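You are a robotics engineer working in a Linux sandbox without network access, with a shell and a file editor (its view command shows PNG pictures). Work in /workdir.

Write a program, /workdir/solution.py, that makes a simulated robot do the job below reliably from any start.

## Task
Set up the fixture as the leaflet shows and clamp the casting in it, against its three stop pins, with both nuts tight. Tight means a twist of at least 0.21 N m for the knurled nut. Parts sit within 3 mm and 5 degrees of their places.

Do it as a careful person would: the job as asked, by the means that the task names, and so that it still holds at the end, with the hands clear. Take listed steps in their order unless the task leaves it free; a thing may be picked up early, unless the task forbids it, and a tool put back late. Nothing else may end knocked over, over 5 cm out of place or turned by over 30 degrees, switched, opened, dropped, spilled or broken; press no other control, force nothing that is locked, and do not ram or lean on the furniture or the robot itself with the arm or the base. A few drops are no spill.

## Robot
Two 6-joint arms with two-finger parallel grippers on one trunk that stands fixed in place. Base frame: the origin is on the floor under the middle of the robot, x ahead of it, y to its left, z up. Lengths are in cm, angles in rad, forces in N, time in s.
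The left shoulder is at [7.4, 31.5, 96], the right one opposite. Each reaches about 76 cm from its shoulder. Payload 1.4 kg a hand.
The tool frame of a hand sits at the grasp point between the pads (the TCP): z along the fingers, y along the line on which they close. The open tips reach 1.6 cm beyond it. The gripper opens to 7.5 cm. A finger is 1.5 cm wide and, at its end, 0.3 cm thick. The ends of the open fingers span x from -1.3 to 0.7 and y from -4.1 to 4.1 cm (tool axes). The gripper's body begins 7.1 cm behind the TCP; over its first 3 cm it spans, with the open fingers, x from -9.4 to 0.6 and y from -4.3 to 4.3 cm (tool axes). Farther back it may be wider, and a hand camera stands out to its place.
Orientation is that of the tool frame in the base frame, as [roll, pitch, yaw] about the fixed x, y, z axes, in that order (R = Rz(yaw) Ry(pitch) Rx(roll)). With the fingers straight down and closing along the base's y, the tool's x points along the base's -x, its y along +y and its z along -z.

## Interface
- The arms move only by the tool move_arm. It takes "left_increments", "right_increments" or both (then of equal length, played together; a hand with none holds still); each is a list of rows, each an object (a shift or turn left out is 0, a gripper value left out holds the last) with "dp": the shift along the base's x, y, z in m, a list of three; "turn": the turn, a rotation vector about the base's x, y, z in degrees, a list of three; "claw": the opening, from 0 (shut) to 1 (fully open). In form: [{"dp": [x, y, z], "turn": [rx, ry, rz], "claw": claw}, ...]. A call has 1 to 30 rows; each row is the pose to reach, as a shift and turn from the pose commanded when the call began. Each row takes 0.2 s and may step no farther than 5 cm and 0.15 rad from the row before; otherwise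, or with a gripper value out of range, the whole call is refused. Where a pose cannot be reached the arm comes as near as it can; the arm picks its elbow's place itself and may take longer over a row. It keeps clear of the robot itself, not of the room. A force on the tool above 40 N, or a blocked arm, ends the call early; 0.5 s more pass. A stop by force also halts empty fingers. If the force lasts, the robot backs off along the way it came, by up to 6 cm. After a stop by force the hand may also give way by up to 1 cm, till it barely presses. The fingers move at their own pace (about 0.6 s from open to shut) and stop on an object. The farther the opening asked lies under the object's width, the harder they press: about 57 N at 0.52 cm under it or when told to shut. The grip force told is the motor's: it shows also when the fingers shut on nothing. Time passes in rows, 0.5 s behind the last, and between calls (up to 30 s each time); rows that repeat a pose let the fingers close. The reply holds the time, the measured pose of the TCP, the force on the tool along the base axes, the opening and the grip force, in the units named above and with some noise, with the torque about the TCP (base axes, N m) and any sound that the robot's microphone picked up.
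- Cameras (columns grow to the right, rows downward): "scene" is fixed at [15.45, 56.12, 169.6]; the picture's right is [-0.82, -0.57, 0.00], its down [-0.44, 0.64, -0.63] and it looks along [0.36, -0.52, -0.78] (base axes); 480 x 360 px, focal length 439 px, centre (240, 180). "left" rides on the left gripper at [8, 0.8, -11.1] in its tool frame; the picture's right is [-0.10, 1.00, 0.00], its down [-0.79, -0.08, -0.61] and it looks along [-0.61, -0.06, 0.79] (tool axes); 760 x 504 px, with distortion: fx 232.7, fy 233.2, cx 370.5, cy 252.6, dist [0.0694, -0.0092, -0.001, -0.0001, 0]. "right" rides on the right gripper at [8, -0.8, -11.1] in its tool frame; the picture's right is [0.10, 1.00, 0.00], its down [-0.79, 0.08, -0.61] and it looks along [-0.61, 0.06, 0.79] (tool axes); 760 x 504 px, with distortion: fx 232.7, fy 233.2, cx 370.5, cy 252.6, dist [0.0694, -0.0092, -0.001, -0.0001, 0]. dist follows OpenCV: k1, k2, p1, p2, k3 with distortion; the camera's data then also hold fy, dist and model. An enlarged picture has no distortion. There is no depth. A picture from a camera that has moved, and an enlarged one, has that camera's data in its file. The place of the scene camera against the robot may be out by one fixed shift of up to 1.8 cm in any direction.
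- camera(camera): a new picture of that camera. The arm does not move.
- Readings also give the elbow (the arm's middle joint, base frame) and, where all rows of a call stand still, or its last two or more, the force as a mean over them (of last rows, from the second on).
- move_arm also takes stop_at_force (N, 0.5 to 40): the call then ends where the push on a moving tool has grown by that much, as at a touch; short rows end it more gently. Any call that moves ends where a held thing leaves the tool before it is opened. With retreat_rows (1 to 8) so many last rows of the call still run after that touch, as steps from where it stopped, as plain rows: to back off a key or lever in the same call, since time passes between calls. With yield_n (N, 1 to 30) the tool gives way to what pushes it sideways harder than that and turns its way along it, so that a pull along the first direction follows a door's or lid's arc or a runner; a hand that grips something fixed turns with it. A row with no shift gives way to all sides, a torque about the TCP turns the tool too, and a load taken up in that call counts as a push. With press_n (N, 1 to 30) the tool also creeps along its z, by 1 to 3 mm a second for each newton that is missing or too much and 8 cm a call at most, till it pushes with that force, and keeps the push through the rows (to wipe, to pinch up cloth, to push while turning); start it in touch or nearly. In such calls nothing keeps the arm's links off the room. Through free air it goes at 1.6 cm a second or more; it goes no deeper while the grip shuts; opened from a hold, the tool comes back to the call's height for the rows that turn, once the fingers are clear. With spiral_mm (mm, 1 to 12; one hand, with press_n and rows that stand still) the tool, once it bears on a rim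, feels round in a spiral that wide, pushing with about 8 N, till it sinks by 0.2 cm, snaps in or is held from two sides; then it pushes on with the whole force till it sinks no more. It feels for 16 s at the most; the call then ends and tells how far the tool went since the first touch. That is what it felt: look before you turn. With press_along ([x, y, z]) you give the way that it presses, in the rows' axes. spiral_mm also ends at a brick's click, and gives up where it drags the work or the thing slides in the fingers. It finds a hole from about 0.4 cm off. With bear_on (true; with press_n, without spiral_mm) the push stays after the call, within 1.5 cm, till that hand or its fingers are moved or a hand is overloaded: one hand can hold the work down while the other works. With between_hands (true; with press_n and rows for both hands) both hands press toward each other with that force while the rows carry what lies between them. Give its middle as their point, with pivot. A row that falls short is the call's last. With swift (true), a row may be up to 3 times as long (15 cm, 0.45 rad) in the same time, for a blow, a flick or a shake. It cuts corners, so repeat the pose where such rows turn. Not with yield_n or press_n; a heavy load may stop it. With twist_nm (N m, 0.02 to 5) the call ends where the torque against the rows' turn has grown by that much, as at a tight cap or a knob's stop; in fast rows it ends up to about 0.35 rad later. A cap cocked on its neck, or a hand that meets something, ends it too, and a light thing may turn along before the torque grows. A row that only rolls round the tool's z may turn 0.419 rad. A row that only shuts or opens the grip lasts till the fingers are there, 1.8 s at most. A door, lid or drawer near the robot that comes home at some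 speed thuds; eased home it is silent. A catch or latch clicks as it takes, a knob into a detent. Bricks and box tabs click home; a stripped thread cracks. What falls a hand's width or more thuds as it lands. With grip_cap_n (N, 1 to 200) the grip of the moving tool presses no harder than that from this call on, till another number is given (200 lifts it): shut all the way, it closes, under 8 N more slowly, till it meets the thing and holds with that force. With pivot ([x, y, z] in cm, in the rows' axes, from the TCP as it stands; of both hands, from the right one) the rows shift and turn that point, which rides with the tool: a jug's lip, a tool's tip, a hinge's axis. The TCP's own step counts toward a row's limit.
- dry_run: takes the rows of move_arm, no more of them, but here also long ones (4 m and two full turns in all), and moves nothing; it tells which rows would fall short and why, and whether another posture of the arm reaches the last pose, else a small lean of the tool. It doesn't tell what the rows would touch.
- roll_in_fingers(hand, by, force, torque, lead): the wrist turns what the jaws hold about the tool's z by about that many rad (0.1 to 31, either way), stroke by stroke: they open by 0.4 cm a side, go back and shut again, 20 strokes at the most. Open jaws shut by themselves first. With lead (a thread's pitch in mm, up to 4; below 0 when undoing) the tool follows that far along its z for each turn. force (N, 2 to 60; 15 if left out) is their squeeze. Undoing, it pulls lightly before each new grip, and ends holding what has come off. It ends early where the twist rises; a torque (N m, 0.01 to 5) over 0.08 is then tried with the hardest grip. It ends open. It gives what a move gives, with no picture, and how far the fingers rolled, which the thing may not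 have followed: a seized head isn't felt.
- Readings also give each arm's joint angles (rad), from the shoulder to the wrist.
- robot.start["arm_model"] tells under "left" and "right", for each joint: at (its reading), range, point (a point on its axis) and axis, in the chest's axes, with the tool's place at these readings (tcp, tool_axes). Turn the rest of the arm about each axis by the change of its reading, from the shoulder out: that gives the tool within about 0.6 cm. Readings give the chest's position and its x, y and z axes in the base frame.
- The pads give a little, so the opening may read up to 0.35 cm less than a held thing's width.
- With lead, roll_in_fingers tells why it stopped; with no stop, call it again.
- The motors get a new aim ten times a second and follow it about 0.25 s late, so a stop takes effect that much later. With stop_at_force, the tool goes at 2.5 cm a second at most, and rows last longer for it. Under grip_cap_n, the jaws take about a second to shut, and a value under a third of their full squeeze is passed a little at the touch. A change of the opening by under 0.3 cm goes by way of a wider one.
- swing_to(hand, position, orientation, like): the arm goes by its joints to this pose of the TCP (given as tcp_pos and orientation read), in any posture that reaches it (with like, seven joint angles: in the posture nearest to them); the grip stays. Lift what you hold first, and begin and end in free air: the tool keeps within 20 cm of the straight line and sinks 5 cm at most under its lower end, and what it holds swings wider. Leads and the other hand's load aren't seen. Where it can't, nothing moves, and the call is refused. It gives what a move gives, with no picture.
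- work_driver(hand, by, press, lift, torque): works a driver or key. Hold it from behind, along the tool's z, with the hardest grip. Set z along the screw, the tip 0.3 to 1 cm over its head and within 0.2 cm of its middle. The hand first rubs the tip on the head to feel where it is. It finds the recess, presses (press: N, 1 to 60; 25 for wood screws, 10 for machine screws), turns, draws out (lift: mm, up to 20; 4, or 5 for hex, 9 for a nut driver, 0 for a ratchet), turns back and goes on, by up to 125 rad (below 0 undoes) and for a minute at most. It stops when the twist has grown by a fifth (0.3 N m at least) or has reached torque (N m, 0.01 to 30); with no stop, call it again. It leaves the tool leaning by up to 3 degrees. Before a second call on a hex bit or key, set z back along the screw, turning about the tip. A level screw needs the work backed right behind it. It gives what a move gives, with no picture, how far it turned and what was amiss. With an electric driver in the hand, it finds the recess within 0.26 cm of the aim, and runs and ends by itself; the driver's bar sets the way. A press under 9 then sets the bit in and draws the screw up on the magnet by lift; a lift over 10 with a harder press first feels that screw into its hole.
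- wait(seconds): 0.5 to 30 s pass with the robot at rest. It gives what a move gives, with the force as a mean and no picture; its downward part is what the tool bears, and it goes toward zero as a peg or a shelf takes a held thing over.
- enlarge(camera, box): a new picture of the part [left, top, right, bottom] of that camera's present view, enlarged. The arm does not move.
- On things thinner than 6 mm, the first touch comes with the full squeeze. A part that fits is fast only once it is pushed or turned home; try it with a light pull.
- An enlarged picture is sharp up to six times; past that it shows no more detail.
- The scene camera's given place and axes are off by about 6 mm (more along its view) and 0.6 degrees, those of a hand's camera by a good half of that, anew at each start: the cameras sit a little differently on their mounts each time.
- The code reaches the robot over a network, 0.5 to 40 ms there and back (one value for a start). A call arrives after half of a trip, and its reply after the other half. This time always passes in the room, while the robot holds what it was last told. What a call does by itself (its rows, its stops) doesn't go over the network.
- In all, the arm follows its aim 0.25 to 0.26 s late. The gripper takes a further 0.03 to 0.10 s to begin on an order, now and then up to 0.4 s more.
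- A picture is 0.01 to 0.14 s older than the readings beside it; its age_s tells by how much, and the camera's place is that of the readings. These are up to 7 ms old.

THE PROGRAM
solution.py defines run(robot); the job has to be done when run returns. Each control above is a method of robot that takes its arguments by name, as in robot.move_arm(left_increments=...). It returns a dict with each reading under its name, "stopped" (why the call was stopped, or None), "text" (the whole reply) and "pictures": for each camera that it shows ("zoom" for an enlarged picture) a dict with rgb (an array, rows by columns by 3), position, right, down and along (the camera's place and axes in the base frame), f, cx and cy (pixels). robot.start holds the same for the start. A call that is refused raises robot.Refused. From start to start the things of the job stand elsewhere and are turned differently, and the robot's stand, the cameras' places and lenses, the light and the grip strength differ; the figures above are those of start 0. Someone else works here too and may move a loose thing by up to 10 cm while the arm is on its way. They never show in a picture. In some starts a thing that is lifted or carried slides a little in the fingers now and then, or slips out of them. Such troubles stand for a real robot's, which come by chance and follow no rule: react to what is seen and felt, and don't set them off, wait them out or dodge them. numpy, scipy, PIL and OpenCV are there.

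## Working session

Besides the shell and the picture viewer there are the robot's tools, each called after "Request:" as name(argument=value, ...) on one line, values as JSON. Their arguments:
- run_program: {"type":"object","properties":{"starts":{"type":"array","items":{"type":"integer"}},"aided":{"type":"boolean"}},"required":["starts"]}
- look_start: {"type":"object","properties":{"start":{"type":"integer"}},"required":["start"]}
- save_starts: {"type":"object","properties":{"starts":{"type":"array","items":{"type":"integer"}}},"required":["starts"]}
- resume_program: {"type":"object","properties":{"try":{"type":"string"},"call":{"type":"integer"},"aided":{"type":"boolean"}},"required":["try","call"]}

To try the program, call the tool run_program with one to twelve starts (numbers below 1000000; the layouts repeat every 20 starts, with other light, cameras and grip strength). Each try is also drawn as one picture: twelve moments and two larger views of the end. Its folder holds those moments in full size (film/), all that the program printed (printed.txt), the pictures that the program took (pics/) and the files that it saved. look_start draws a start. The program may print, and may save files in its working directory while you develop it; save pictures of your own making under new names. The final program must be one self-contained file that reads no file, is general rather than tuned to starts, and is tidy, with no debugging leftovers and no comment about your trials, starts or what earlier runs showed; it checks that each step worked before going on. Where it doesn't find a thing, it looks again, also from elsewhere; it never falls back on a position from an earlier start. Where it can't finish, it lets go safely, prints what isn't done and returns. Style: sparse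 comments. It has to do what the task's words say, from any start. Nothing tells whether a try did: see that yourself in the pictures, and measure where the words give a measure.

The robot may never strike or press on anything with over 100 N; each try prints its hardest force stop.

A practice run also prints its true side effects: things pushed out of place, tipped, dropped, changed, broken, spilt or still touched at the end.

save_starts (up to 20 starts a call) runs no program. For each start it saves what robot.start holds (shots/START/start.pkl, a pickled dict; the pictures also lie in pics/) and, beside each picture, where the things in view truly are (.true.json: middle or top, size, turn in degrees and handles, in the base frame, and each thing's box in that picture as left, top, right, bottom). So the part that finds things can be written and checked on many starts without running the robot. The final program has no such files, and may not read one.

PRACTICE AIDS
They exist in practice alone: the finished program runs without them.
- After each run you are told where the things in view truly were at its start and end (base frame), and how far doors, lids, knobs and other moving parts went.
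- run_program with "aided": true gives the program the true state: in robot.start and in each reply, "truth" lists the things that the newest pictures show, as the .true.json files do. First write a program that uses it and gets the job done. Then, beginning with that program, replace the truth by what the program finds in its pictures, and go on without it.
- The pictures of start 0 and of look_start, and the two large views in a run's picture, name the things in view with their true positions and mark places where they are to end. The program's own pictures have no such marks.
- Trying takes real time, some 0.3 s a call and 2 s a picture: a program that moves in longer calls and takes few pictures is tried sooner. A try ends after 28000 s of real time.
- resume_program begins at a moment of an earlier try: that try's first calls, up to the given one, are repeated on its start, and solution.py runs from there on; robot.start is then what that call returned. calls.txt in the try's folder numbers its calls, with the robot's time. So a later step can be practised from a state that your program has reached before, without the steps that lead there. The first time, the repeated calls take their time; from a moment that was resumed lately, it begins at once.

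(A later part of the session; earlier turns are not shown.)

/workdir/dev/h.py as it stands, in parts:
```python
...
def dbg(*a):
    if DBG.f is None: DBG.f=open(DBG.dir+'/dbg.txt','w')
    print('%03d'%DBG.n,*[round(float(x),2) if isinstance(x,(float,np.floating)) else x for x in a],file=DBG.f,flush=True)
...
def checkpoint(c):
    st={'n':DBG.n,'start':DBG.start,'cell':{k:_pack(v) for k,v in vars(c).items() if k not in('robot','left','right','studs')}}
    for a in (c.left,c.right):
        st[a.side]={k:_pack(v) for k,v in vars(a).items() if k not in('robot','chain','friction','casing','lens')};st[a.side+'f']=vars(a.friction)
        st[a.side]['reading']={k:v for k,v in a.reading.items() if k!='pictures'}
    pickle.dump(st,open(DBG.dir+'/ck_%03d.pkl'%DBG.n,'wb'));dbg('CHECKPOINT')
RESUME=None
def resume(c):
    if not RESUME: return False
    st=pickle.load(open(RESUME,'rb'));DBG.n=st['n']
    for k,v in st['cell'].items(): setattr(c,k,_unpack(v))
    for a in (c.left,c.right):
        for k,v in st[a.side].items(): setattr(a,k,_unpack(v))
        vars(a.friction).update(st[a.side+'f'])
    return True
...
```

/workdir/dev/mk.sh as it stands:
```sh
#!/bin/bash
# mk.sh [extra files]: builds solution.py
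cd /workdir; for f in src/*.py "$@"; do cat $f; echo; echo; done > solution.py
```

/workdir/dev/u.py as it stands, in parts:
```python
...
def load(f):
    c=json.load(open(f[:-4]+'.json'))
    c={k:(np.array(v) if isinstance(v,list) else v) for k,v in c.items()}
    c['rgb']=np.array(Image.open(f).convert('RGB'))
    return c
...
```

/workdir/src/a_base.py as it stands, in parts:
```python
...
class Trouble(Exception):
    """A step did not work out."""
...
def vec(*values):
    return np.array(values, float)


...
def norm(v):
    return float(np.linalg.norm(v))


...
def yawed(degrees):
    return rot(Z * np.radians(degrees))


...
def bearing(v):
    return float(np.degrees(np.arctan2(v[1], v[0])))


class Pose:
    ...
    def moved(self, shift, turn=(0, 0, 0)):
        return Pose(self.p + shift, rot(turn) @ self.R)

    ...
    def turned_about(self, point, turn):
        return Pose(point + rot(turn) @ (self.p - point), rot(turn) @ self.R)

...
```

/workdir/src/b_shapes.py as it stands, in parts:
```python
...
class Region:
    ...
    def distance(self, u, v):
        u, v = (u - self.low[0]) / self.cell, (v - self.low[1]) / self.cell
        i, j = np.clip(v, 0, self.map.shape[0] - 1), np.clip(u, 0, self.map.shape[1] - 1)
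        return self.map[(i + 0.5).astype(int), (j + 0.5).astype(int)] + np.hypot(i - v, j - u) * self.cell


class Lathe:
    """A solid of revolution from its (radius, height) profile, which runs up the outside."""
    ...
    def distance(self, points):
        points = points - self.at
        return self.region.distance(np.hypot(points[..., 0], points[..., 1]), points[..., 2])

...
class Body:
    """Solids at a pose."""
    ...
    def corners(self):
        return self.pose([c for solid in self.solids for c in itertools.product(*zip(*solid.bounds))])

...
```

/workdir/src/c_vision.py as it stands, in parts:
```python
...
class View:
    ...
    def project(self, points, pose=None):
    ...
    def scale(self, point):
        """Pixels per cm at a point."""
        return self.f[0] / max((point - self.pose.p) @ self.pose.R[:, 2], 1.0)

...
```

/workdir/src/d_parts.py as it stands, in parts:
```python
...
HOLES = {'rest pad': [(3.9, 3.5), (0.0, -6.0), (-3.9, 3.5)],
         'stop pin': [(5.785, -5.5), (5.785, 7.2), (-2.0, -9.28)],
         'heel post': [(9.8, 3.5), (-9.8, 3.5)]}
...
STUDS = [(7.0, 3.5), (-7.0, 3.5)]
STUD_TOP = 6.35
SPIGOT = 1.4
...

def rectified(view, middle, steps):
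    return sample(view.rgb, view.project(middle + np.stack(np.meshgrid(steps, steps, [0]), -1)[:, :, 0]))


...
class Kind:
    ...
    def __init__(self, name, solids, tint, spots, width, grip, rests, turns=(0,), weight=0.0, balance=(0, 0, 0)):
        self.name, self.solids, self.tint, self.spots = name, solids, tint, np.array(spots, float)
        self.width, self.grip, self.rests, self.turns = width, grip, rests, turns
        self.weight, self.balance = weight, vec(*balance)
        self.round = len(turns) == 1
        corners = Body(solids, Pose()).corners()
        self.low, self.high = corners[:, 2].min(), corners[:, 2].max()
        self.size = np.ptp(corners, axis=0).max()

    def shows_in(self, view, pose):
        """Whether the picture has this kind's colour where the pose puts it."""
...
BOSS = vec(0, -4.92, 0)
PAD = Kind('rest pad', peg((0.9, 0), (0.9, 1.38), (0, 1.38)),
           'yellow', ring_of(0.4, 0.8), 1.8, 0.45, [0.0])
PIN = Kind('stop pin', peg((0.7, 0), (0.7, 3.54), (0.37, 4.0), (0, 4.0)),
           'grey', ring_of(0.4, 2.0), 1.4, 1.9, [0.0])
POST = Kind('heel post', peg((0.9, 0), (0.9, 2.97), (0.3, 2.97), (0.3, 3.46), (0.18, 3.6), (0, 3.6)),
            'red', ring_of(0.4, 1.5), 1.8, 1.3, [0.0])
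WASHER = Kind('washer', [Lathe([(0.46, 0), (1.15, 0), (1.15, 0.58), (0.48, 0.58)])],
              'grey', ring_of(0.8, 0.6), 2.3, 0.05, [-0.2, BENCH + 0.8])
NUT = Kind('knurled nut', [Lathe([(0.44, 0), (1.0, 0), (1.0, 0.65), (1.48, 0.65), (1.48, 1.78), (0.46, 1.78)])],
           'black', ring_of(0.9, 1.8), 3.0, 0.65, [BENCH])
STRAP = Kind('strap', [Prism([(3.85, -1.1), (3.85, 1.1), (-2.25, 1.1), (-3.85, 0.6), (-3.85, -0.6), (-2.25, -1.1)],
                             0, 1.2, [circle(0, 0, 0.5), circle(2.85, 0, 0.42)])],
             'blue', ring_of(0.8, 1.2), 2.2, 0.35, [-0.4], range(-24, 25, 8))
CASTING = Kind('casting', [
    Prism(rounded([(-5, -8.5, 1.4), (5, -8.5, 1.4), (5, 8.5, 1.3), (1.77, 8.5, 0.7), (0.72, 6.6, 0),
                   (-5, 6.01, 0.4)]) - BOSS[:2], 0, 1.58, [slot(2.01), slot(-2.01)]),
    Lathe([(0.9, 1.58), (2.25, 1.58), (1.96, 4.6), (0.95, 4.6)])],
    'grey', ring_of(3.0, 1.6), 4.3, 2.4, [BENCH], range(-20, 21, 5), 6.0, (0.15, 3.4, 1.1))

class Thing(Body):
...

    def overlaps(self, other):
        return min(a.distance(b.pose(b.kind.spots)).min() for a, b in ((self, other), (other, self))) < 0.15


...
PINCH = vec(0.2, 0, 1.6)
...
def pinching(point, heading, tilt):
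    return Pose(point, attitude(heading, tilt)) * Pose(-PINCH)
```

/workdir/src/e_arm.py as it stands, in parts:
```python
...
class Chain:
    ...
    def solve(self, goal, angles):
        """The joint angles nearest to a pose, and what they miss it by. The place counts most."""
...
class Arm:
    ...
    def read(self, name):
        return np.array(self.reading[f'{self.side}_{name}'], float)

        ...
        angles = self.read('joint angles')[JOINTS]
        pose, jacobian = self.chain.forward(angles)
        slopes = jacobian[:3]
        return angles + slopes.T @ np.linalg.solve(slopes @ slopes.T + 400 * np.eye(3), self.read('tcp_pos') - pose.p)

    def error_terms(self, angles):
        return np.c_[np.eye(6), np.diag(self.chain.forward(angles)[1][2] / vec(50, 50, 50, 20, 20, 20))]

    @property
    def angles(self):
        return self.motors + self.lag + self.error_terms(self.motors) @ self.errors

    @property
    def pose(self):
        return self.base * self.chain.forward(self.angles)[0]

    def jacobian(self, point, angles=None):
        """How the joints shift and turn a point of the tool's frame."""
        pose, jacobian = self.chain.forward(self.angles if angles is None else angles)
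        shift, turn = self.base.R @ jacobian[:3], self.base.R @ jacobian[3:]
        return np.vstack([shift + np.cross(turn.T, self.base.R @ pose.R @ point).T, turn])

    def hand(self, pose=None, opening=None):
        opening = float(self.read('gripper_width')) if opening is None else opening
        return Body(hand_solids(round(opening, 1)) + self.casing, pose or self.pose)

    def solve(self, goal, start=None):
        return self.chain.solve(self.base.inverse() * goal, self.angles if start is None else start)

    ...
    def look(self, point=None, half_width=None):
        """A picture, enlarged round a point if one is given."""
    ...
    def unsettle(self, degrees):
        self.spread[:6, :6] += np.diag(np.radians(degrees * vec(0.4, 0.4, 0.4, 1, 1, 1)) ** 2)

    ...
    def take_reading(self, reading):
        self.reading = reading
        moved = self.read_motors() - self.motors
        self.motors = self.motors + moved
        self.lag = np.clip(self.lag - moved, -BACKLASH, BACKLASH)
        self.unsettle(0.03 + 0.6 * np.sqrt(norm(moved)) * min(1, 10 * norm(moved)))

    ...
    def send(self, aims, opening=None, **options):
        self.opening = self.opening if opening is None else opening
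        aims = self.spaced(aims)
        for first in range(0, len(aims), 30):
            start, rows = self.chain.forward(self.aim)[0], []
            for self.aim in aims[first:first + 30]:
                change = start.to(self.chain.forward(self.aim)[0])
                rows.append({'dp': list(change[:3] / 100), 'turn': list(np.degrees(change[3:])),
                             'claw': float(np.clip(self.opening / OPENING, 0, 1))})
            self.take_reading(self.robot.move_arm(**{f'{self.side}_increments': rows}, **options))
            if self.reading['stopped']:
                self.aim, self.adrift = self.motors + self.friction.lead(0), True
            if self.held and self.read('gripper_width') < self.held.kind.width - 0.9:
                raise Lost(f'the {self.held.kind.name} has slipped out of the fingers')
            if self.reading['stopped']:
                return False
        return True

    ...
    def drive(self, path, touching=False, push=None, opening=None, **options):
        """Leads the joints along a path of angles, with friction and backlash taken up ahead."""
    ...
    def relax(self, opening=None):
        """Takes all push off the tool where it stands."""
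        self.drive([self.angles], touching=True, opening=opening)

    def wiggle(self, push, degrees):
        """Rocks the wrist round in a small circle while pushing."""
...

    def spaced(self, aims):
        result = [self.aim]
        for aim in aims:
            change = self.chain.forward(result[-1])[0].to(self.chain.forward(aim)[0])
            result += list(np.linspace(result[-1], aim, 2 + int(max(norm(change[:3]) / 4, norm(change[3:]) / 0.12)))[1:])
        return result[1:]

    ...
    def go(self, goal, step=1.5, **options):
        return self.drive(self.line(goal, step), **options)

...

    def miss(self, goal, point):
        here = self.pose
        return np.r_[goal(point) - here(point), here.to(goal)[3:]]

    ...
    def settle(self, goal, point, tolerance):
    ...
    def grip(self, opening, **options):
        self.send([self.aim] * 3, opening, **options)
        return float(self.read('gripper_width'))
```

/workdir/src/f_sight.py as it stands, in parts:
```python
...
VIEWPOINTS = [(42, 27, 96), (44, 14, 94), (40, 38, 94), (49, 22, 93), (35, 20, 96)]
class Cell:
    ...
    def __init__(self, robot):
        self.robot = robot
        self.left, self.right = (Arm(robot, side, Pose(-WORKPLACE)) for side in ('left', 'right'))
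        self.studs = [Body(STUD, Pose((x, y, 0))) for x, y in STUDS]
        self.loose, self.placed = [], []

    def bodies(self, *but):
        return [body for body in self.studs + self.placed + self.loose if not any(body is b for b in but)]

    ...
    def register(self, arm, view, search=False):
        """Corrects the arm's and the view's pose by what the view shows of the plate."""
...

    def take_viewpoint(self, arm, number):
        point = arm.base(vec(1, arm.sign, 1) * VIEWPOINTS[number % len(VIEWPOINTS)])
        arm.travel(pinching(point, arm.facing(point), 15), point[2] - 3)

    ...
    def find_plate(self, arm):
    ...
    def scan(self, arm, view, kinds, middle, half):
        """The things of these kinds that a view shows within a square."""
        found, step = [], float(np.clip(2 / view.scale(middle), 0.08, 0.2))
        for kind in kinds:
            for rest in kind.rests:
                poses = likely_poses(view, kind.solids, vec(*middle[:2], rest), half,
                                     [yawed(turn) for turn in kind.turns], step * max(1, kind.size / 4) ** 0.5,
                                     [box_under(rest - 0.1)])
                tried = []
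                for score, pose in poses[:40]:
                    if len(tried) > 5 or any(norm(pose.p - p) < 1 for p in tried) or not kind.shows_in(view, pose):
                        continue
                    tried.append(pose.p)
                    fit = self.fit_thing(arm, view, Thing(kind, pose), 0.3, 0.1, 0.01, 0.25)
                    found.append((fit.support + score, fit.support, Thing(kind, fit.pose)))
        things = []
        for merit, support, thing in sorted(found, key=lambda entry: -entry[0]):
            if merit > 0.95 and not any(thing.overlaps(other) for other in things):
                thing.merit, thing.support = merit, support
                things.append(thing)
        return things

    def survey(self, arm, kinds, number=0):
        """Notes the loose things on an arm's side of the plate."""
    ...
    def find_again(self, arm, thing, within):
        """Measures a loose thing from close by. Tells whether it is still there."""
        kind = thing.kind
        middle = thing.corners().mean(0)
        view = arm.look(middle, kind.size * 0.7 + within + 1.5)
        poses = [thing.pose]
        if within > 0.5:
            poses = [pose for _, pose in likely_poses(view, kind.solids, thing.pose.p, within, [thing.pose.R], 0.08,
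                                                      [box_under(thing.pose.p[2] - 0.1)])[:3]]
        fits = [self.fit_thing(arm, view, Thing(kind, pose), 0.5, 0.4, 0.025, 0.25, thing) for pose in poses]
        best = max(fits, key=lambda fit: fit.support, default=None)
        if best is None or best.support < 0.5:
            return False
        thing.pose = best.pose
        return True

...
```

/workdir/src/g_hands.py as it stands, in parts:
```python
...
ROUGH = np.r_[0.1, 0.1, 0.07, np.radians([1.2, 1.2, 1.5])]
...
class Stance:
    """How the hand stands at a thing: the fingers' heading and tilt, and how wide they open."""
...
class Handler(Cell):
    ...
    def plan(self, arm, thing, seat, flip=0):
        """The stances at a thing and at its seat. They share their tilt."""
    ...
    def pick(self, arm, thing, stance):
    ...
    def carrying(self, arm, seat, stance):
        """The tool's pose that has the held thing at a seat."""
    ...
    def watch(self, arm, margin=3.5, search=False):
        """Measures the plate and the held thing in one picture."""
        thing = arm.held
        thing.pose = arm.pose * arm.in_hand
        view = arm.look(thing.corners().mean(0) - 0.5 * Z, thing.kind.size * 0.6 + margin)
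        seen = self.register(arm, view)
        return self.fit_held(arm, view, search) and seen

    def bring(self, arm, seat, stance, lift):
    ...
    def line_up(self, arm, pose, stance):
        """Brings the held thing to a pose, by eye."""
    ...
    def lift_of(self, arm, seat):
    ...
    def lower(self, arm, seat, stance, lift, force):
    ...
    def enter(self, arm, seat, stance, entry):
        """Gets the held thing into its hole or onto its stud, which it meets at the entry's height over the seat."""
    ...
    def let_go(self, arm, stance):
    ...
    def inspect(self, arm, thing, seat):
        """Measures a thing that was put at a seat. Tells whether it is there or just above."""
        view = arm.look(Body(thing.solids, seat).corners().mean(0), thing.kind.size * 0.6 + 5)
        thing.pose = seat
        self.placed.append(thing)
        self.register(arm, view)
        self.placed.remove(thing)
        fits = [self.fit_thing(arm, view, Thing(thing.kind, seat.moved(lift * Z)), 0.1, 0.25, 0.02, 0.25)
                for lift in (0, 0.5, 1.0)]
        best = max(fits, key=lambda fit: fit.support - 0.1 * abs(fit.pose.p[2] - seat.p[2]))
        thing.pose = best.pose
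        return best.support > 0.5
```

View /tmp/m.png

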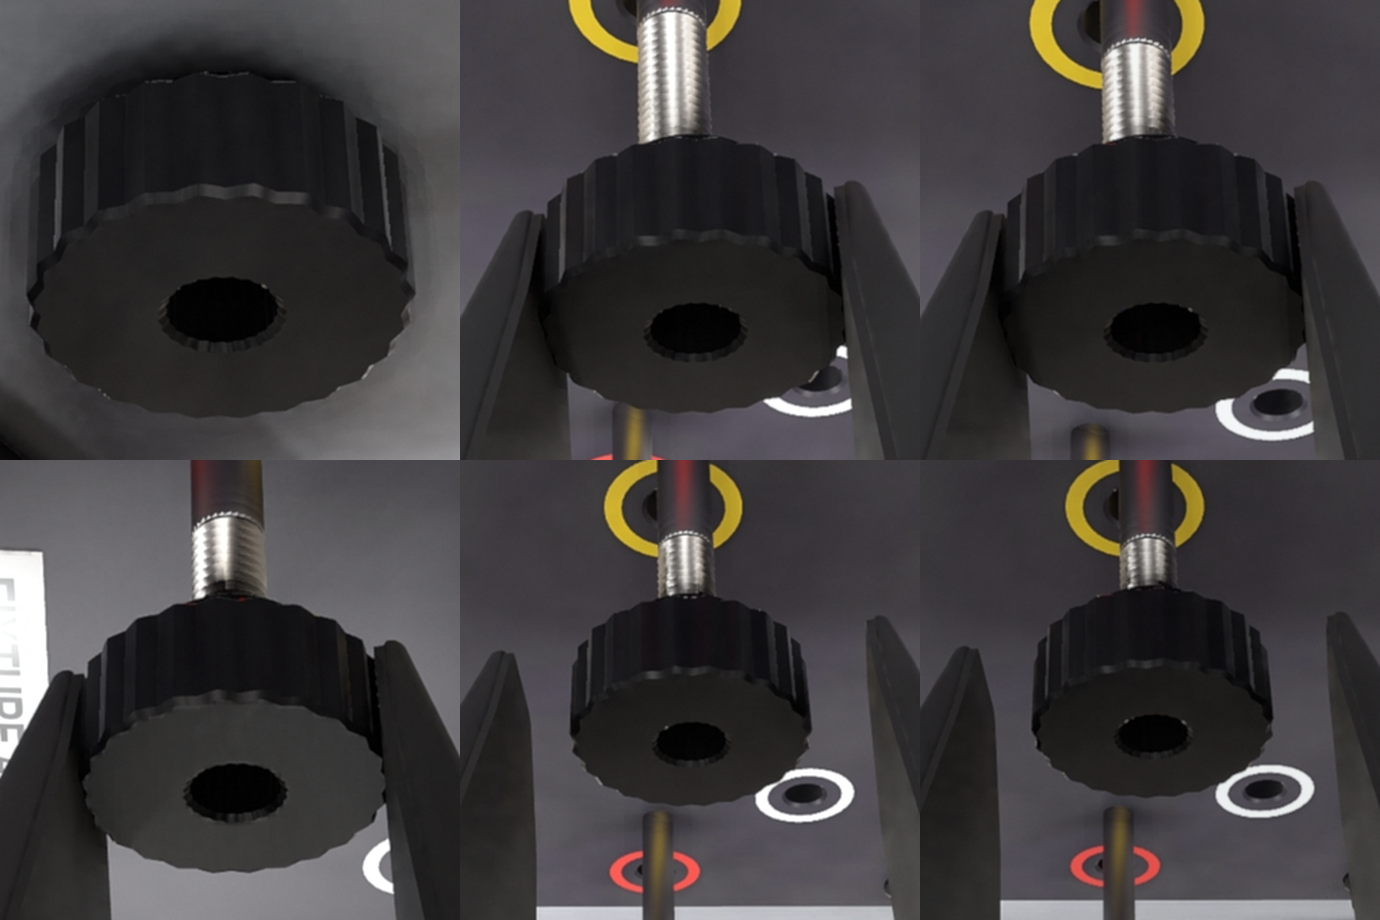

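```bash
cd /workdir; python3 - <<'E'
def sub(f,a,b,n=1):
    s=open(f).read();assert s.count(a)>=1,(f,a);open(f,'w').write(s.replace(a,b))
sub('src/d_parts.py','''

def rectified(''','''BOLT = [Lathe([(0, 0), (0.7, 0), (0.7, 0.8), (0, 0.8)])]
BOLTS = list(itertools.product((-10.4, 10.4), (-10.9, 10.9)))


def rectified(''')
sub('src/d_parts.py','''        self.size = np.ptp(corners, axis=0).max()
''','''        self.size = np.ptp(corners, axis=0).max()
        self.frame = 0.6 * self.size + (5 if tint == 'black' else 0)
''')
sub('src/d_parts.py','6.0, (0.15, 3.4, 1.1))','6.7, (0.15, 3.6, 1.1))')
sub('src/f_sight.py','''        self.loose, self.placed = [], []
''','''        self.bolts = [Body(BOLT, Pose((x, y, 0))) for x, y in BOLTS]
        self.loose, self.placed = [], []
''')
sub('src/f_sight.py','self.studs + self.placed + self.loose if','self.studs + self.bolts + self.placed + self.loose if')
sub('src/f_sight.py','kind.size * 0.7 + within + 1.5','kind.frame + within + 1.8')
sub('src/f_sight.py','''            if merit > 0.95 and not any(thing.overlaps(other) for other in things):
                thing.merit, thing.support = merit, support
''','''            if merit > 0.95 and not any(thing.overlaps(other, view) for other in things):
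                thing.merit, thing.support = merit, support
''')
sub('src/d_parts.py','''    def overlaps(self, other):
        return min(a.distance(b.pose(b.kind.spots)).min() for a, b in ((self, other), (other, self))) < 0.15
''','''    @property
    def middle(self):
        return self.corners().mean(0)

    def overlaps(self, other, view):
        """Whether two finds fill the same space or the same spot of a picture."""
        return (min(a.distance(b.pose(b.kind.spots)).min() for a, b in ((self, other), (other, self))) < 0.15
                or norm(view.project(self.middle) - view.project(other.middle)) < 0.6 * view.scale(self.middle))
''')
sub('src/f_sight.py','''        middle = thing.corners().mean(0)
        view = arm.look(middle,''','''        view = arm.look(thing.middle,''')
sub('src/g_hands.py','''arm.look(thing.corners().mean(0) - 0.5 * Z, thing.kind.size * 0.6 + margin)
        seen = self.register(arm, view)
''','''arm.look(thing.middle - 0.5 * Z, thing.kind.frame + margin)
        seen = self.locate(arm, view)
''')
sub('src/g_hands.py','''thing.kind.size * 0.6 + 5)''','''thing.kind.frame + 5)''')
sub('src/g_hands.py','''        self.register(arm, view)
        self.placed.remove''','''        self.locate(arm, view)
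        self.placed.remove''')
sub('src/f_sight.py','''    def take_viewpoint(''','''    def locate(self, arm, view):
        """Registers a view, allowing for more error if need be."""
        for slack in (0, 0.6, 1.5):
            arm.unsettle(slack)
            if self.register(arm, view):
                return True
        return False

    def take_viewpoint(''')
sub('src/e_arm.py','''        self.opening = self.opening if opening is None else opening
        aims = self.spaced(aims)
''','''        aims = self.spaced(aims)
        if opening is not None:
            self.opening, aims = opening, [self.aim] + aims
''')
sub('src/e_arm.py','self.send([self.aim] * 3, opening, **options)','self.send([self.aim], opening, **options)')
sub('src/e_arm.py','norm(change[3:]) / 0.12)','norm(change[3:]) / 0.145)')
sub('src/e_arm.py','''    def miss(self, goal, point):''','''    def follow(self, poses, **options):
        path = [self.angles]
        for pose in poses:
            path.append(self.solve(pose, path[-1])[0])
        return self.drive(path[1:], **options)

    def twist(self, point):
        """The torque that the tool feels about the upright through a point, in N m."""
        lever = (self.pose.p - point) / 100
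        return float(self.read('torque')[2] + np.cross(lever, self.base.R @ self.read('wrist_force'))[2])

    def miss(self, goal, point):''')
sub('dev/h.py',"'studs')","'studs','bolts')")
E
cat > src/h_job.py <<'E'
# ---------------------------------------------------------------- the job

CASTING_SEAT = Pose(BOSS + vec(0.085, -0.08, PAD.high))
STRAP_HEIGHT = PAD.high + CASTING.solids[0].high
WASHER_HEIGHT = STRAP_HEIGHT + STRAP.high
NUT_HEIGHT = WASHER_HEIGHT + WASHER.high
STAGE = vec(-9.0, -6.0, 0)
THREAD_START = STUD_TOP - 0.77
PITCH = 0.125


class Job(Handler):
    def park(self, arm):
        self.take_viewpoint(arm, 0)

    def next_of(self, arm, kind):
        for number in range(len(VIEWPOINTS) + 1):
            things = [thing for thing in self.loose if thing.kind is kind]
            if things:
                return min(things, key=lambda thing: (round(thing.pose.p[0] / 4), abs(thing.pose.p[1])))
            self.survey(arm, SUPPLY[arm.side], number)
        raise Trouble(f'no {kind.name} is found')

    def fetch(self, arm, kind, seat):
        """Takes a part of a kind. Gives the stance for its seat."""
        for attempt in range(5):
            thing = self.next_of(arm, kind)
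            first, last = self.plan(arm, thing, seat)
            if self.pick(arm, thing, first):
                return last
            self.survey(arm, SUPPLY[arm.side], attempt)
        raise Trouble(f'no {kind.name} can be taken')

    def insert(self, arm, seat, stance, entry):
        self.bring(arm, seat, stance, entry + 2.2)
        arm.go(self.carrying(arm, seat.moved((entry + 0.4) * Z), stance), 0.6)
        self.enter(arm, seat, stance, entry)
        push = self.lower(arm, seat, stance, 0.1, 2.0)
        if self.lift_of(arm, seat) > 0.25:
            arm.wiggle(push, 0.7)
            self.lift_of(arm, seat)
        thing = self.let_go(arm, stance)
        self.inspect(arm, thing, seat)
        thing.pose = seat
        self.placed.append(thing)

    def set_part(self, kind, seat, entry):
        self.insert(self.left, seat, self.fetch(self.left, kind, seat), entry)

    def set_casting(self):
        arm, clear = self.right, CASTING_SEAT.moved(vec(-0.65, 0.7, 0))
        stance = self.fetch(arm, CASTING, clear)
        self.bring(arm, clear, stance, 7.0)
        grip = arm.in_hand(Z * CASTING.grip)
        for lift in (3.3, 0.6):
            goal = self.carrying(arm, clear.moved(lift * Z), stance)
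            arm.go(goal, 0.7)
            self.watch(arm, 9)
            arm.settle(self.carrying(arm, clear.moved(lift * Z), stance), grip, 2 * ROUGH)
        arm.go(self.carrying(arm, clear, stance), 0.4, touching=True)
        arm.load = 0.0
        for force in (vec(4, -4, -1, 0, 0, -15), vec(8, -8, -1, 0, 0, -25)):
            arm.go(self.carrying(arm, CASTING_SEAT, stance), 0.3, push=(grip, force))
            self.watch(arm, 9)
        thing = self.let_go(arm, stance)
        self.inspect(arm, thing, CASTING_SEAT)
        self.placed.append(thing)

    def set_strap(self, x, y):
        """The right hand lays the strap on the plate, where the left one can take it the right way round."""
        flip = 0 if x > 0 else 180
        arm, stage = self.right, Pose(STAGE, yawed(110 if flip else -50))
        stance = self.fetch(arm, STRAP, stage)
        self.bring(arm, stage, stance, 2.2)
        arm.go(self.carrying(arm, stage.moved(0.5 * Z), stance), 0.6)
        arm.settle(self.carrying(arm, stage.moved(0.4 * Z), stance), PINCH, 2 * ROUGH)
        self.lower(arm, stage, stance, 0.05, 0.5)
        thing = self.let_go(arm, stance)
        self.loose.append(thing)
        self.park(arm)
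        arm, seat = self.left, Pose((x, y, STRAP_HEIGHT), yawed(flip))
        first, last = self.plan(arm, thing, seat, flip)
        if not self.pick(arm, thing, first):
            raise Trouble('pick failed')
        self.insert(arm, seat, last, STUD_TOP - STRAP_HEIGHT)

    def plan_strokes(self, arm, stud):
        """The tilt at which the hand swings widest about a stud, and the headings at the swing's ends."""
        low, high = (stud + Z * (height + NUT.grip) for height in (NUT_HEIGHT, STUD_TOP))
        obstacles, facing, plans = self.obstacles(stud), arm.facing(stud), []
        for tilt in range(11, 45, 3):
            ends = []
            for way in (1, -1):
                angles, end = arm.solve(pinching(high, facing, 40))[0], facing
                for heading in facing + way * np.arange(10, 71, 5):
                    angles, miss = arm.solve(pinching(high, heading, tilt), angles)
                    if miss > 0.05 or arm.hand(pinching(low, heading, tilt), NUT.width + 1.6).distance(obstacles).min() < 0.5:
                        break
                    end = heading
                ends.append(end)
            plans.append((ends[0] - ends[1] - 0.1 * tilt, tilt, *ends))
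        return max(plans)[1:]

    def turn_nut(self, arm, stud, degrees, step, **options):
        """Turns the hand clockwise about a stud, following the thread."""
        start = arm.pose
        return arm.follow([start.turned_about(stud, -np.radians(angle) * Z).moved(-angle / 360 * PITCH * Z)
                           for angle in np.linspace(0, degrees, 2 + int(degrees / step))[1:]], touching=True, **options)

    def start_nut(self, arm, stud, tilt, first, last):
        seat, stance = Pose(stud + THREAD_START * Z), Stance(first - (first - last) / 4, tilt, NUT.width + 1.6, 0)
        nut = self.next_of(arm, NUT)
        headings = arm.facing(nut.pose.p) + np.arange(-45, 46, 15)
        if not self.pick(arm, nut, self.stance(arm, nut, nut.pose, headings, tilt, self.obstacles(nut.pose.p, nut))):
            raise Trouble('pick failed')
        entry = STUD_TOP - THREAD_START
        self.bring(arm, seat, stance, entry + 2.2)
        arm.go(self.carrying(arm, seat.moved((entry + 0.4) * Z), stance), 0.6)
        self.line_up(arm, seat.moved((entry + 0.25) * Z), stance)
        push = self.lower(arm, seat, stance, entry - 0.25, 2.0)
        if self.lift_of(arm, seat) > 0.3:
            arm.wiggle(push, 0.7)
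        self.lift_of(arm, seat)
        self.turn_nut(arm, stud, stance.heading - last, 5, push=push)
        self.lift_of(arm, seat)
        self.watch(arm)
        arm.relax()
        nut.pose, arm.held = seat, None
        self.placed.append(nut)
        return nut

    def set_nut(self, x, y):
        arm, stud = self.left, vec(x, y, 0)
        tilt, first, last = self.plan_strokes(arm, stud)
        dbg('STROKES', tilt, first, last)
        nut = self.start_nut(arm, stud, tilt, first, last)
        height = THREAD_START
        for stroke in range(60):
            point = stud + Z * (height + NUT.grip)
            arm.follow([pinching(point, heading, tilt) for heading in np.linspace(last, first, 2 + int((first - last) / 8))],
                       opening=NUT.width + 1.6)
            dbg('  back', arm.miss(pinching(point, first, tilt), PINCH) * D, arm.twist(stud))
            if stroke % 5 == 0 or height < NUT_HEIGHT + 0.15:
                self.placed.remove(nut)
                if self.inspect(arm, nut, Pose(stud + height * Z)):
                    height = (height + nut.pose.p[2]) / 2
                nut.pose = Pose(stud + height * Z)
                self.placed.append(nut)
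            done = self.turn_nut(arm, stud, first - last, 8, opening=NUT.width - 0.22, twist_nm=0.3,
                                 push=(PINCH, -1.0 * Z))
            dbg('  stroke', stroke, height, done, arm.twist(stud), arm.read('finger_force'), arm.read('gripper_width'),
                arm.read('wrist_force'), bearing(-arm.pose.R[:, 0]) - last)
            height -= (first - last) / 360 * PITCH
            if not done or arm.twist(stud) > 0.3:
                break
        arm.relax()
        point = stud + Z * (NUT_HEIGHT + NUT.grip)
        arm.follow([pinching(point, heading, tilt)
                    for heading in np.linspace(bearing(-arm.pose.R[:, 0]), first, 2 + int((first - last) / 8))], opening=NUT.width + 1.6)
        arm.settle(pinching(point, first, tilt), PINCH, ROUGH)
        arm.grip(0)
        for torque in (0, 10, 20, 30, 40, 50, 50):
            self.turn_nut(arm, stud, 0.5, 8, push=(PINCH, vec(0, 0, 0, 0, 0, -torque)))
            arm.take_reading(self.robot.wait(seconds=0.5))
            dbg('  tighten', torque, arm.twist(stud), arm.read('torque'), arm.read('wrist_force'), bearing(-arm.pose.R[:, 0]) - first)
        arm.relax()
        arm.grip(NUT.width + 1.6)
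        arm.go(arm.pose.moved(3 * Z), 0.8)
        self.placed.remove(nut)
        self.inspect(arm, nut, Pose(stud + NUT_HEIGHT * Z))
        self.placed.append(nut)

    def work(self):
        for arm in (self.right, self.left):
            self.park(arm)
        for arm in (self.right, self.left):
            self.find_plate(arm)
            self.survey(arm, SUPPLY[arm.side])
        for kind in (PAD, PIN, POST):
            for x, y in HOLES[kind.name]:
                self.set_part(kind, Pose((x, y, 0)), SPIGOT)
        self.park(self.left)
        self.set_casting()
        for x, y in STUDS:
            self.park(self.left)
            self.set_strap(x, y)
        for x, y in STUDS:
            self.set_part(WASHER, Pose((x, y, WASHER_HEIGHT)), STUD_TOP - WASHER_HEIGHT)
        for x, y in STUDS:
            self.set_nut(x, y)
        self.park(self.left)


SUPPLY = {'left': [PAD, PIN, POST, WASHER, NUT], 'right': [CASTING, STRAP]}


def run(robot):
    Job(robot).work()
E
dev/mk.sh dev/h.py; python3 -c "
exec(open('/workdir/dev/lib.py').read())
exec(open('/workdir/dev/h.py').read().split('_run=run')[0])
start,log=pickle.load(open('/workdir/runs/014_start0/log.pkl','rb'))
class R: pass
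r=R();r.start=start
c=Job(r);RESUME='/workdir/runs/014_start0/ck_211.pkl';resume(c);arm=c.left
c.placed+=[Thing(CASTING,CASTING_SEAT)]+[Thing(STRAP,Pose((x,y,STRAP_HEIGHT),yawed(0 if x>0 else 180))) for x,y in STUDS]
t=time.time()
for x,y in STUDS: print(c.plan_strokes(arm,vec(x,y,0)),time.time()-t)
"
```

```text
(44, np.float64(23.41416075062636), np.float64(-76.58583924937363)) 1.0292437076568604
(11, np.float64(35.87815308773278), np.float64(-104.12184691226722)) 3.988823890686035
```

Request:
run_program(starts=[2,3])

```text
start 2: the program crashed; ended at 218 s after 136 calls; force stops 0; side effects: none; picture: runs/021_start2/film.png
truly, at the start (base frame, cm): rest pad middle [53.3, 31.7, 76.0], turned -90.0 degrees; rest pad middle [53.3, 22.7, 76.0], turned -90.0 degrees; rest pad middle [58.7, 27.2, 76.0], turned -90.0 degrees; stop pin middle [58.7, 31.7, 77.3], turned -90.0 degrees; stop pin middle [58.8, 18.3, 77.3], turned -90.0 degrees; stop pin middle [53.3, 18.3, 77.3], turned -90.0 degrees; heel post middle [53.3, 27.2, 77.1], turned -90.0 degrees; heel post middle [58.7, 22.8, 77.1], turned -90.0 degrees; master casting middle [54.1, -24.2, 76.3], turned -101.0 degrees; strap clamp middle [56.3, -37.9, 76.2], turned -92.0 degrees; thick washer middle [53.4, 39.5, 76.1], turned -90.0 degrees; strap clamp middle [55.8, -42.9, 76.2], turned -90.0 degrees; thick washer middle [58.6, 39.5, 76.1], turned -90.0 degrees; knurled nut middle [40.2, 26.3, 74.9], turned -83.0 degrees; knurled nut middle [42.0, 16.3, 74.9], turned -93.0 degrees
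truly, at the end (base frame, cm): rest pad middle [52.0, -6.0, 76.0], turned -130.0 degrees; rest pad middle [55.9, 3.5, 76.0], turned -94.0 degrees; rest pad middle [48.1, 3.5, 76.0], turned -103.0 degrees; stop pin middle [58.7, 31.7, 77.3], turned -90.0 degrees; stop pin middle [62.3, 19.3, 75.9], turned -101.0 degrees; stop pin middle [57.8, -5.5, 77.3], turned -95.0 degrees; heel post middle [53.3, 27.2, 77.1], turned -90.0 degrees; heel post middle [58.7, 22.8, 77.1], turned -90.0 degrees; master casting middle [54.1, -24.2, 76.3], turned -101.0 degrees; strap clamp middle [56.3, -37.9, 76.2], turned -92.0 degrees; thick washer middle [53.4, 39.5, 76.1], turned -90.0 degrees; strap clamp middle [55.8, -42.9, 76.2], turned -90.0 degrees; thick washer middle [58.6, 39.5, 76.1], turned -90.0 degrees; knurled nut middle [40.2, 26.3, 74.9], turned -83.0 degrees; knurled nut middle [42.0, 16.3, 74.9], turned -93.0 degrees; leaflet middle [86.0, -1.0, 87.3], turned -109.0 degrees
Traceback (most recent call last):
  File "solution.py", line 1622, in run
    try: _run(Logged(robot))
         ~~~~^^^^^^^^^^^^^^^
  File "solution.py", line 1509, in run
    Job(robot).work()
    ~~~~~~~~~~~~~~~^^
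  File "solution.py", line 1492, in work
    self.set_part(kind, Pose((x, y, 0)), SPIGOT)
    ~~~~~~~~~~~~~^^^^^^^^^^^^^^^^^^^^^^^^^^^^^^^
  File "solution.py", line 1359, in set_part
    self.insert(self.left, seat, self.fetch(self.left, kind, seat), entry)
    ~~~~~~~~~~~^^^^^^^^^^^^^^^^^^^^^^^^^^^^^^^^^^^^^^^^^^^^^^^^^^^^^^^^^^^
  File "solution.py", line 1346, in insert
    self.bring(arm, seat, stance, entry + 2.2)
    ~~~~~~~~~~^^^^^^^^^^^^^^^^^^^^^^^^^^^^^^^^
  File "solution.py", line 1248, in bring
    arm.travel(self.carrying(arm, seat.moved(lift * Z), stance), CARRY)
    ~~~~~~~~~~^^^^^^^^^^^^^^^^^^^^^^^^^^^^^^^^^^^^^^^^^^^^^^^^^^^^^^^^^
  File "solution.py", line 1545, in <lambda>
    if f: setattr(cls,name,lambda *a,**k:g(f,*a,**k))
                                         ~^^^^^^^^^^
  File "solution.py", line 1632, in _
    r=f(arm,goal,*a,**k);dbg('  travel',arm.side[0],arm.pose.to(goal)*D,'elb',arm.motors[2],'fr',np.degrees(arm.friction.state[:,0]),np.degrees(arm.friction.state[:,1]));return r
  File "solution.py", line 910, in travel
    if self.drive(self.route(goal, height), opening=opening):
       ~~~~~~~~~~^^^^^^^^^^^^^^^^^^^^^^^^^^^^^^^^^^^^^^^^^^^
  File "solution.py", line 858, in drive
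    if not self.send(aims + aims[-1:], opening, **options):
           ~~~~~~~~~^^^^^^^^^^^^^^^^^^^^^^^^^^^^^^^^^^^^^^
  File "solution.py", line 834, in send
    raise Lost(f'the {self.held.kind.name} has slipped out of the fingers')
<run_path>.Lost: the stop pin has slipped out of the fingers

start 3: the program crashed; ended at 248 s after 163 calls; force stops 0; side effects: none; picture: runs/021_start3/film.png
truly, at the start (base frame, cm): rest pad middle [53.3, 31.7, 76.0], turned -90.0 degrees; rest pad middle [53.3, 22.7, 76.0], turned -90.0 degrees; rest pad middle [58.7, 27.2, 76.0], turned -90.0 degrees; stop pin middle [58.7, 31.7, 77.3], turned -90.0 degrees; stop pin middle [58.8, 18.3, 77.3], turned -90.0 degrees; stop pin middle [53.3, 18.3, 77.3], turned -90.0 degrees; heel post middle [53.3, 27.2, 77.1], turned -90.0 degrees; heel post middle [58.7, 22.8, 77.1], turned -90.0 degrees; master casting middle [57.8, -24.9, 76.3], turned -92.0 degrees; strap clamp middle [56.6, -37.0, 76.2], turned -88.0 degrees; thick washer middle [53.4, 39.5, 76.1], turned -90.0 degrees; strap clamp middle [55.3, -43.9, 76.2], turned -90.0 degrees; thick washer middle [58.6, 39.5, 76.1], turned -90.0 degrees; knurled nut middle [40.5, 23.7, 74.9], turned -82.0 degrees; knurled nut middle [47.2, 21.6, 74.9], turned -97.0 degrees
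truly, at the end (base frame, cm): rest pad middle [52.0, -6.0, 76.0], turned -129.0 degrees; rest pad middle [55.9, 3.5, 76.0], turned -94.0 degrees; rest pad middle [48.1, 3.5, 76.0], turned -103.0 degrees; stop pin middle [68.2, 31.7, 74.7], turned 104.0 degrees; stop pin middle [57.8, 7.2, 77.3], turned -116.0 degrees; stop pin middle [57.8, -5.5, 77.3], turned -128.0 degrees; heel post middle [53.3, 27.2, 77.1], turned -90.0 degrees; heel post middle [58.7, 22.8, 77.1], turned -90.0 degrees; master casting middle [57.8, -24.9, 76.3], turned -92.0 degrees; strap clamp middle [56.6, -37.0, 76.2], turned -88.0 degrees; thick washer middle [53.4, 39.5, 76.1], turned -90.0 degrees; strap clamp middle [55.3, -43.9, 76.2], turned -90.0 degrees; thick washer middle [58.6, 39.5, 76.1], turned -90.0 degrees; knurled nut middle [40.5, 23.7, 74.9], turned -82.0 degrees; knurled nut middle [47.2, 21.6, 74.9], turned -97.0 degrees; leaflet middle [77.0, -8.4, 87.3], turned -89.0 degrees
Traceback (most recent call last):
  File "solution.py", line 1622, in run
    try: _run(Logged(robot))
         ~~~~^^^^^^^^^^^^^^^
  File "solution.py", line 1509, in run
    Job(robot).work()
    ~~~~~~~~~~~~~~~^^
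  File "solution.py", line 1492, in work
    self.set_part(kind, Pose((x, y, 0)), SPIGOT)
    ~~~~~~~~~~~~~^^^^^^^^^^^^^^^^^^^^^^^^^^^^^^^
  File "solution.py", line 1359, in set_part
    self.insert(self.left, seat, self.fetch(self.left, kind, seat), entry)
    ~~~~~~~~~~~^^^^^^^^^^^^^^^^^^^^^^^^^^^^^^^^^^^^^^^^^^^^^^^^^^^^^^^^^^^
  File "solution.py", line 1346, in insert
    self.bring(arm, seat, stance, entry + 2.2)
    ~~~~~~~~~~^^^^^^^^^^^^^^^^^^^^^^^^^^^^^^^^
  File "solution.py", line 1248, in bring
    arm.travel(self.carrying(arm, seat.moved(lift * Z), stance), CARRY)
    ~~~~~~~~~~^^^^^^^^^^^^^^^^^^^^^^^^^^^^^^^^^^^^^^^^^^^^^^^^^^^^^^^^^
  File "solution.py", line 1545, in <lambda>
    if f: setattr(cls,name,lambda *a,**k:g(f,*a,**k))
                                         ~^^^^^^^^^^
  File "solution.py", line 1632, in _
    r=f(arm,goal,*a,**k);dbg('  travel',arm.side[0],arm.pose.to(goal)*D,'elb',arm.motors[2],'fr',np.degrees(arm.friction.state[:,0]),np.degrees(arm.friction.state[:,1]));return r
  File "solution.py", line 910, in travel
    if self.drive(self.route(goal, height), opening=opening):
       ~~~~~~~~~~^^^^^^^^^^^^^^^^^^^^^^^^^^^^^^^^^^^^^^^^^^^
  File "solution.py", line 858, in drive
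    if not self.send(aims + aims[-1:], opening, **options):
           ~~~~~~~~~^^^^^^^^^^^^^^^^^^^^^^^^^^^^^^^^^^^^^^
  File "solution.py", line 834, in send
    raise Lost(f'the {self.held.kind.name} has slipped out of the fingers')
<run_path>.Lost: the stop pin has slipped out of the fingers
```

```bash
cd /workdir; for d in runs/021_start*; do echo $d; grep -E "INSPECT|STOP|TEXT|False|STROKES" $d/dbg.txt | cut -c1-150 | head -40; tail -3 $d/printed.txt; done
```

```text
runs/021_start2
011  reg r False 0.16 133 [ 0.00  0.00  0.00  0.00  0.00  0.00]
039 INSPECT rest pad True 0.82* 0.56 0.34 [-0.01  0.02 -0.03  0.10  0.12  0.00]
068 INSPECT rest pad True 0.75* 0.44 0.23 [-0.01  0.02 -0.02 -0.03  0.06 -0.00]
072  again rest pad False 0.48 [ 0.00  0.00  0.00  0.00  0.00  0.00]
097 INSPECT rest pad True 0.79* 0.71 0.15 [-0.01 -0.03 -0.08  0.01  0.20 -0.00]
127 INSPECT stop pin True 0.93* 0.63 0.59 [ 0.03 -0.01  0.01  0.11  0.07 -0.00]
136 STOPPED stopped in row 8 (left hand): the held thing left the tool; the commanded pose is now the measured one
  File "solution.py", line 834, in send
    raise Lost(f'the {self.held.kind.name} has slipped out of the fingers')
<run_path>.Lost: the stop pin has slipped out of the fingers
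runs/021_start3
051 INSPECT rest pad True 0.79* 0.46 0.38 [-0.02  0.02 -0.02  0.02 -0.11  0.00]
073 INSPECT rest pad True 0.83* 0.72 0.27 [ 0.00 -0.00 -0.03 -0.77 -0.43  0.00]
097 INSPECT rest pad True 0.79* 0.78 0.28 [-0.03 -0.03 -0.04 -0.33 -0.46 -0.00]
130 INSPECT stop pin True 0.89* 0.67 0.65 [ 0.01 -0.02  0.03 -0.57 -0.33  0.00]
154 INSPECT stop pin True 0.91* 0.62 0.48 [ 0.05 -0.06 -0.02 -0.40 -0.39 -0.00]
163 STOPPED stopped in row 7 (left hand): the held thing left the tool; the commanded pose is now the measured one
  File "solution.py", line 834, in send
    raise Lost(f'the {self.held.kind.name} has slipped out of the fingers')
<run_path>.Lost: the stop pin has slipped out of the fingers
```

```bash
cd /workdir; ls; wc -l src/*.py dev/*.py; cat dev/mk.sh; ls runs
```

```text
dev
pics
runs
shots
solution.py
src
start0
    91 src/a_base.py
   165 src/b_shapes.py
   197 src/c_vision.py
   171 src/d_parts.py
   321 src/e_arm.py
   193 src/f_sight.py
   159 src/g_hands.py
   198 src/h_job.py
    66 dev/ba.py
    56 dev/base0.py
     1 dev/fake.py
    51 dev/fing.py
   121 dev/h.py
    20 dev/jl.py
    33 dev/kin.py
    18 dev/lib.py
     3 dev/mont.py
     9 dev/pic.py
     1 dev/r.py
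    28 dev/replay.py
    44 dev/shape.py
    43 dev/u.py
    20 dev/x1.py
    20 dev/x2.py
    21 dev/x3.py
    12 dev/x4.py
    32 dev/x5.py
  2094 total
#!/bin/bash
# mk.sh [extra files]: builds solution.py
cd /workdir; for f in src/*.py "$@"; do cat $f; echo; echo; done > solution.py
002_start12
003_start0
004_start0
004_start1
004_start10
004_start13
004_start14
004_start17
004_start19
004_start2
004_start3
004_start5
004_start7
004_start9
005_start0
006_start0
007_start0
008_start0
008_start11
008_start12
008_start4
008_start5
008_start9
009_start12
009_start5
009_start9
010_start0
011_start0
011_start21
012_start0
013_start0
014_start0
014_start21
015_start21
016_start21
017_start21
018_start21
019_start0
020_start0
021_start2
021_start3
```

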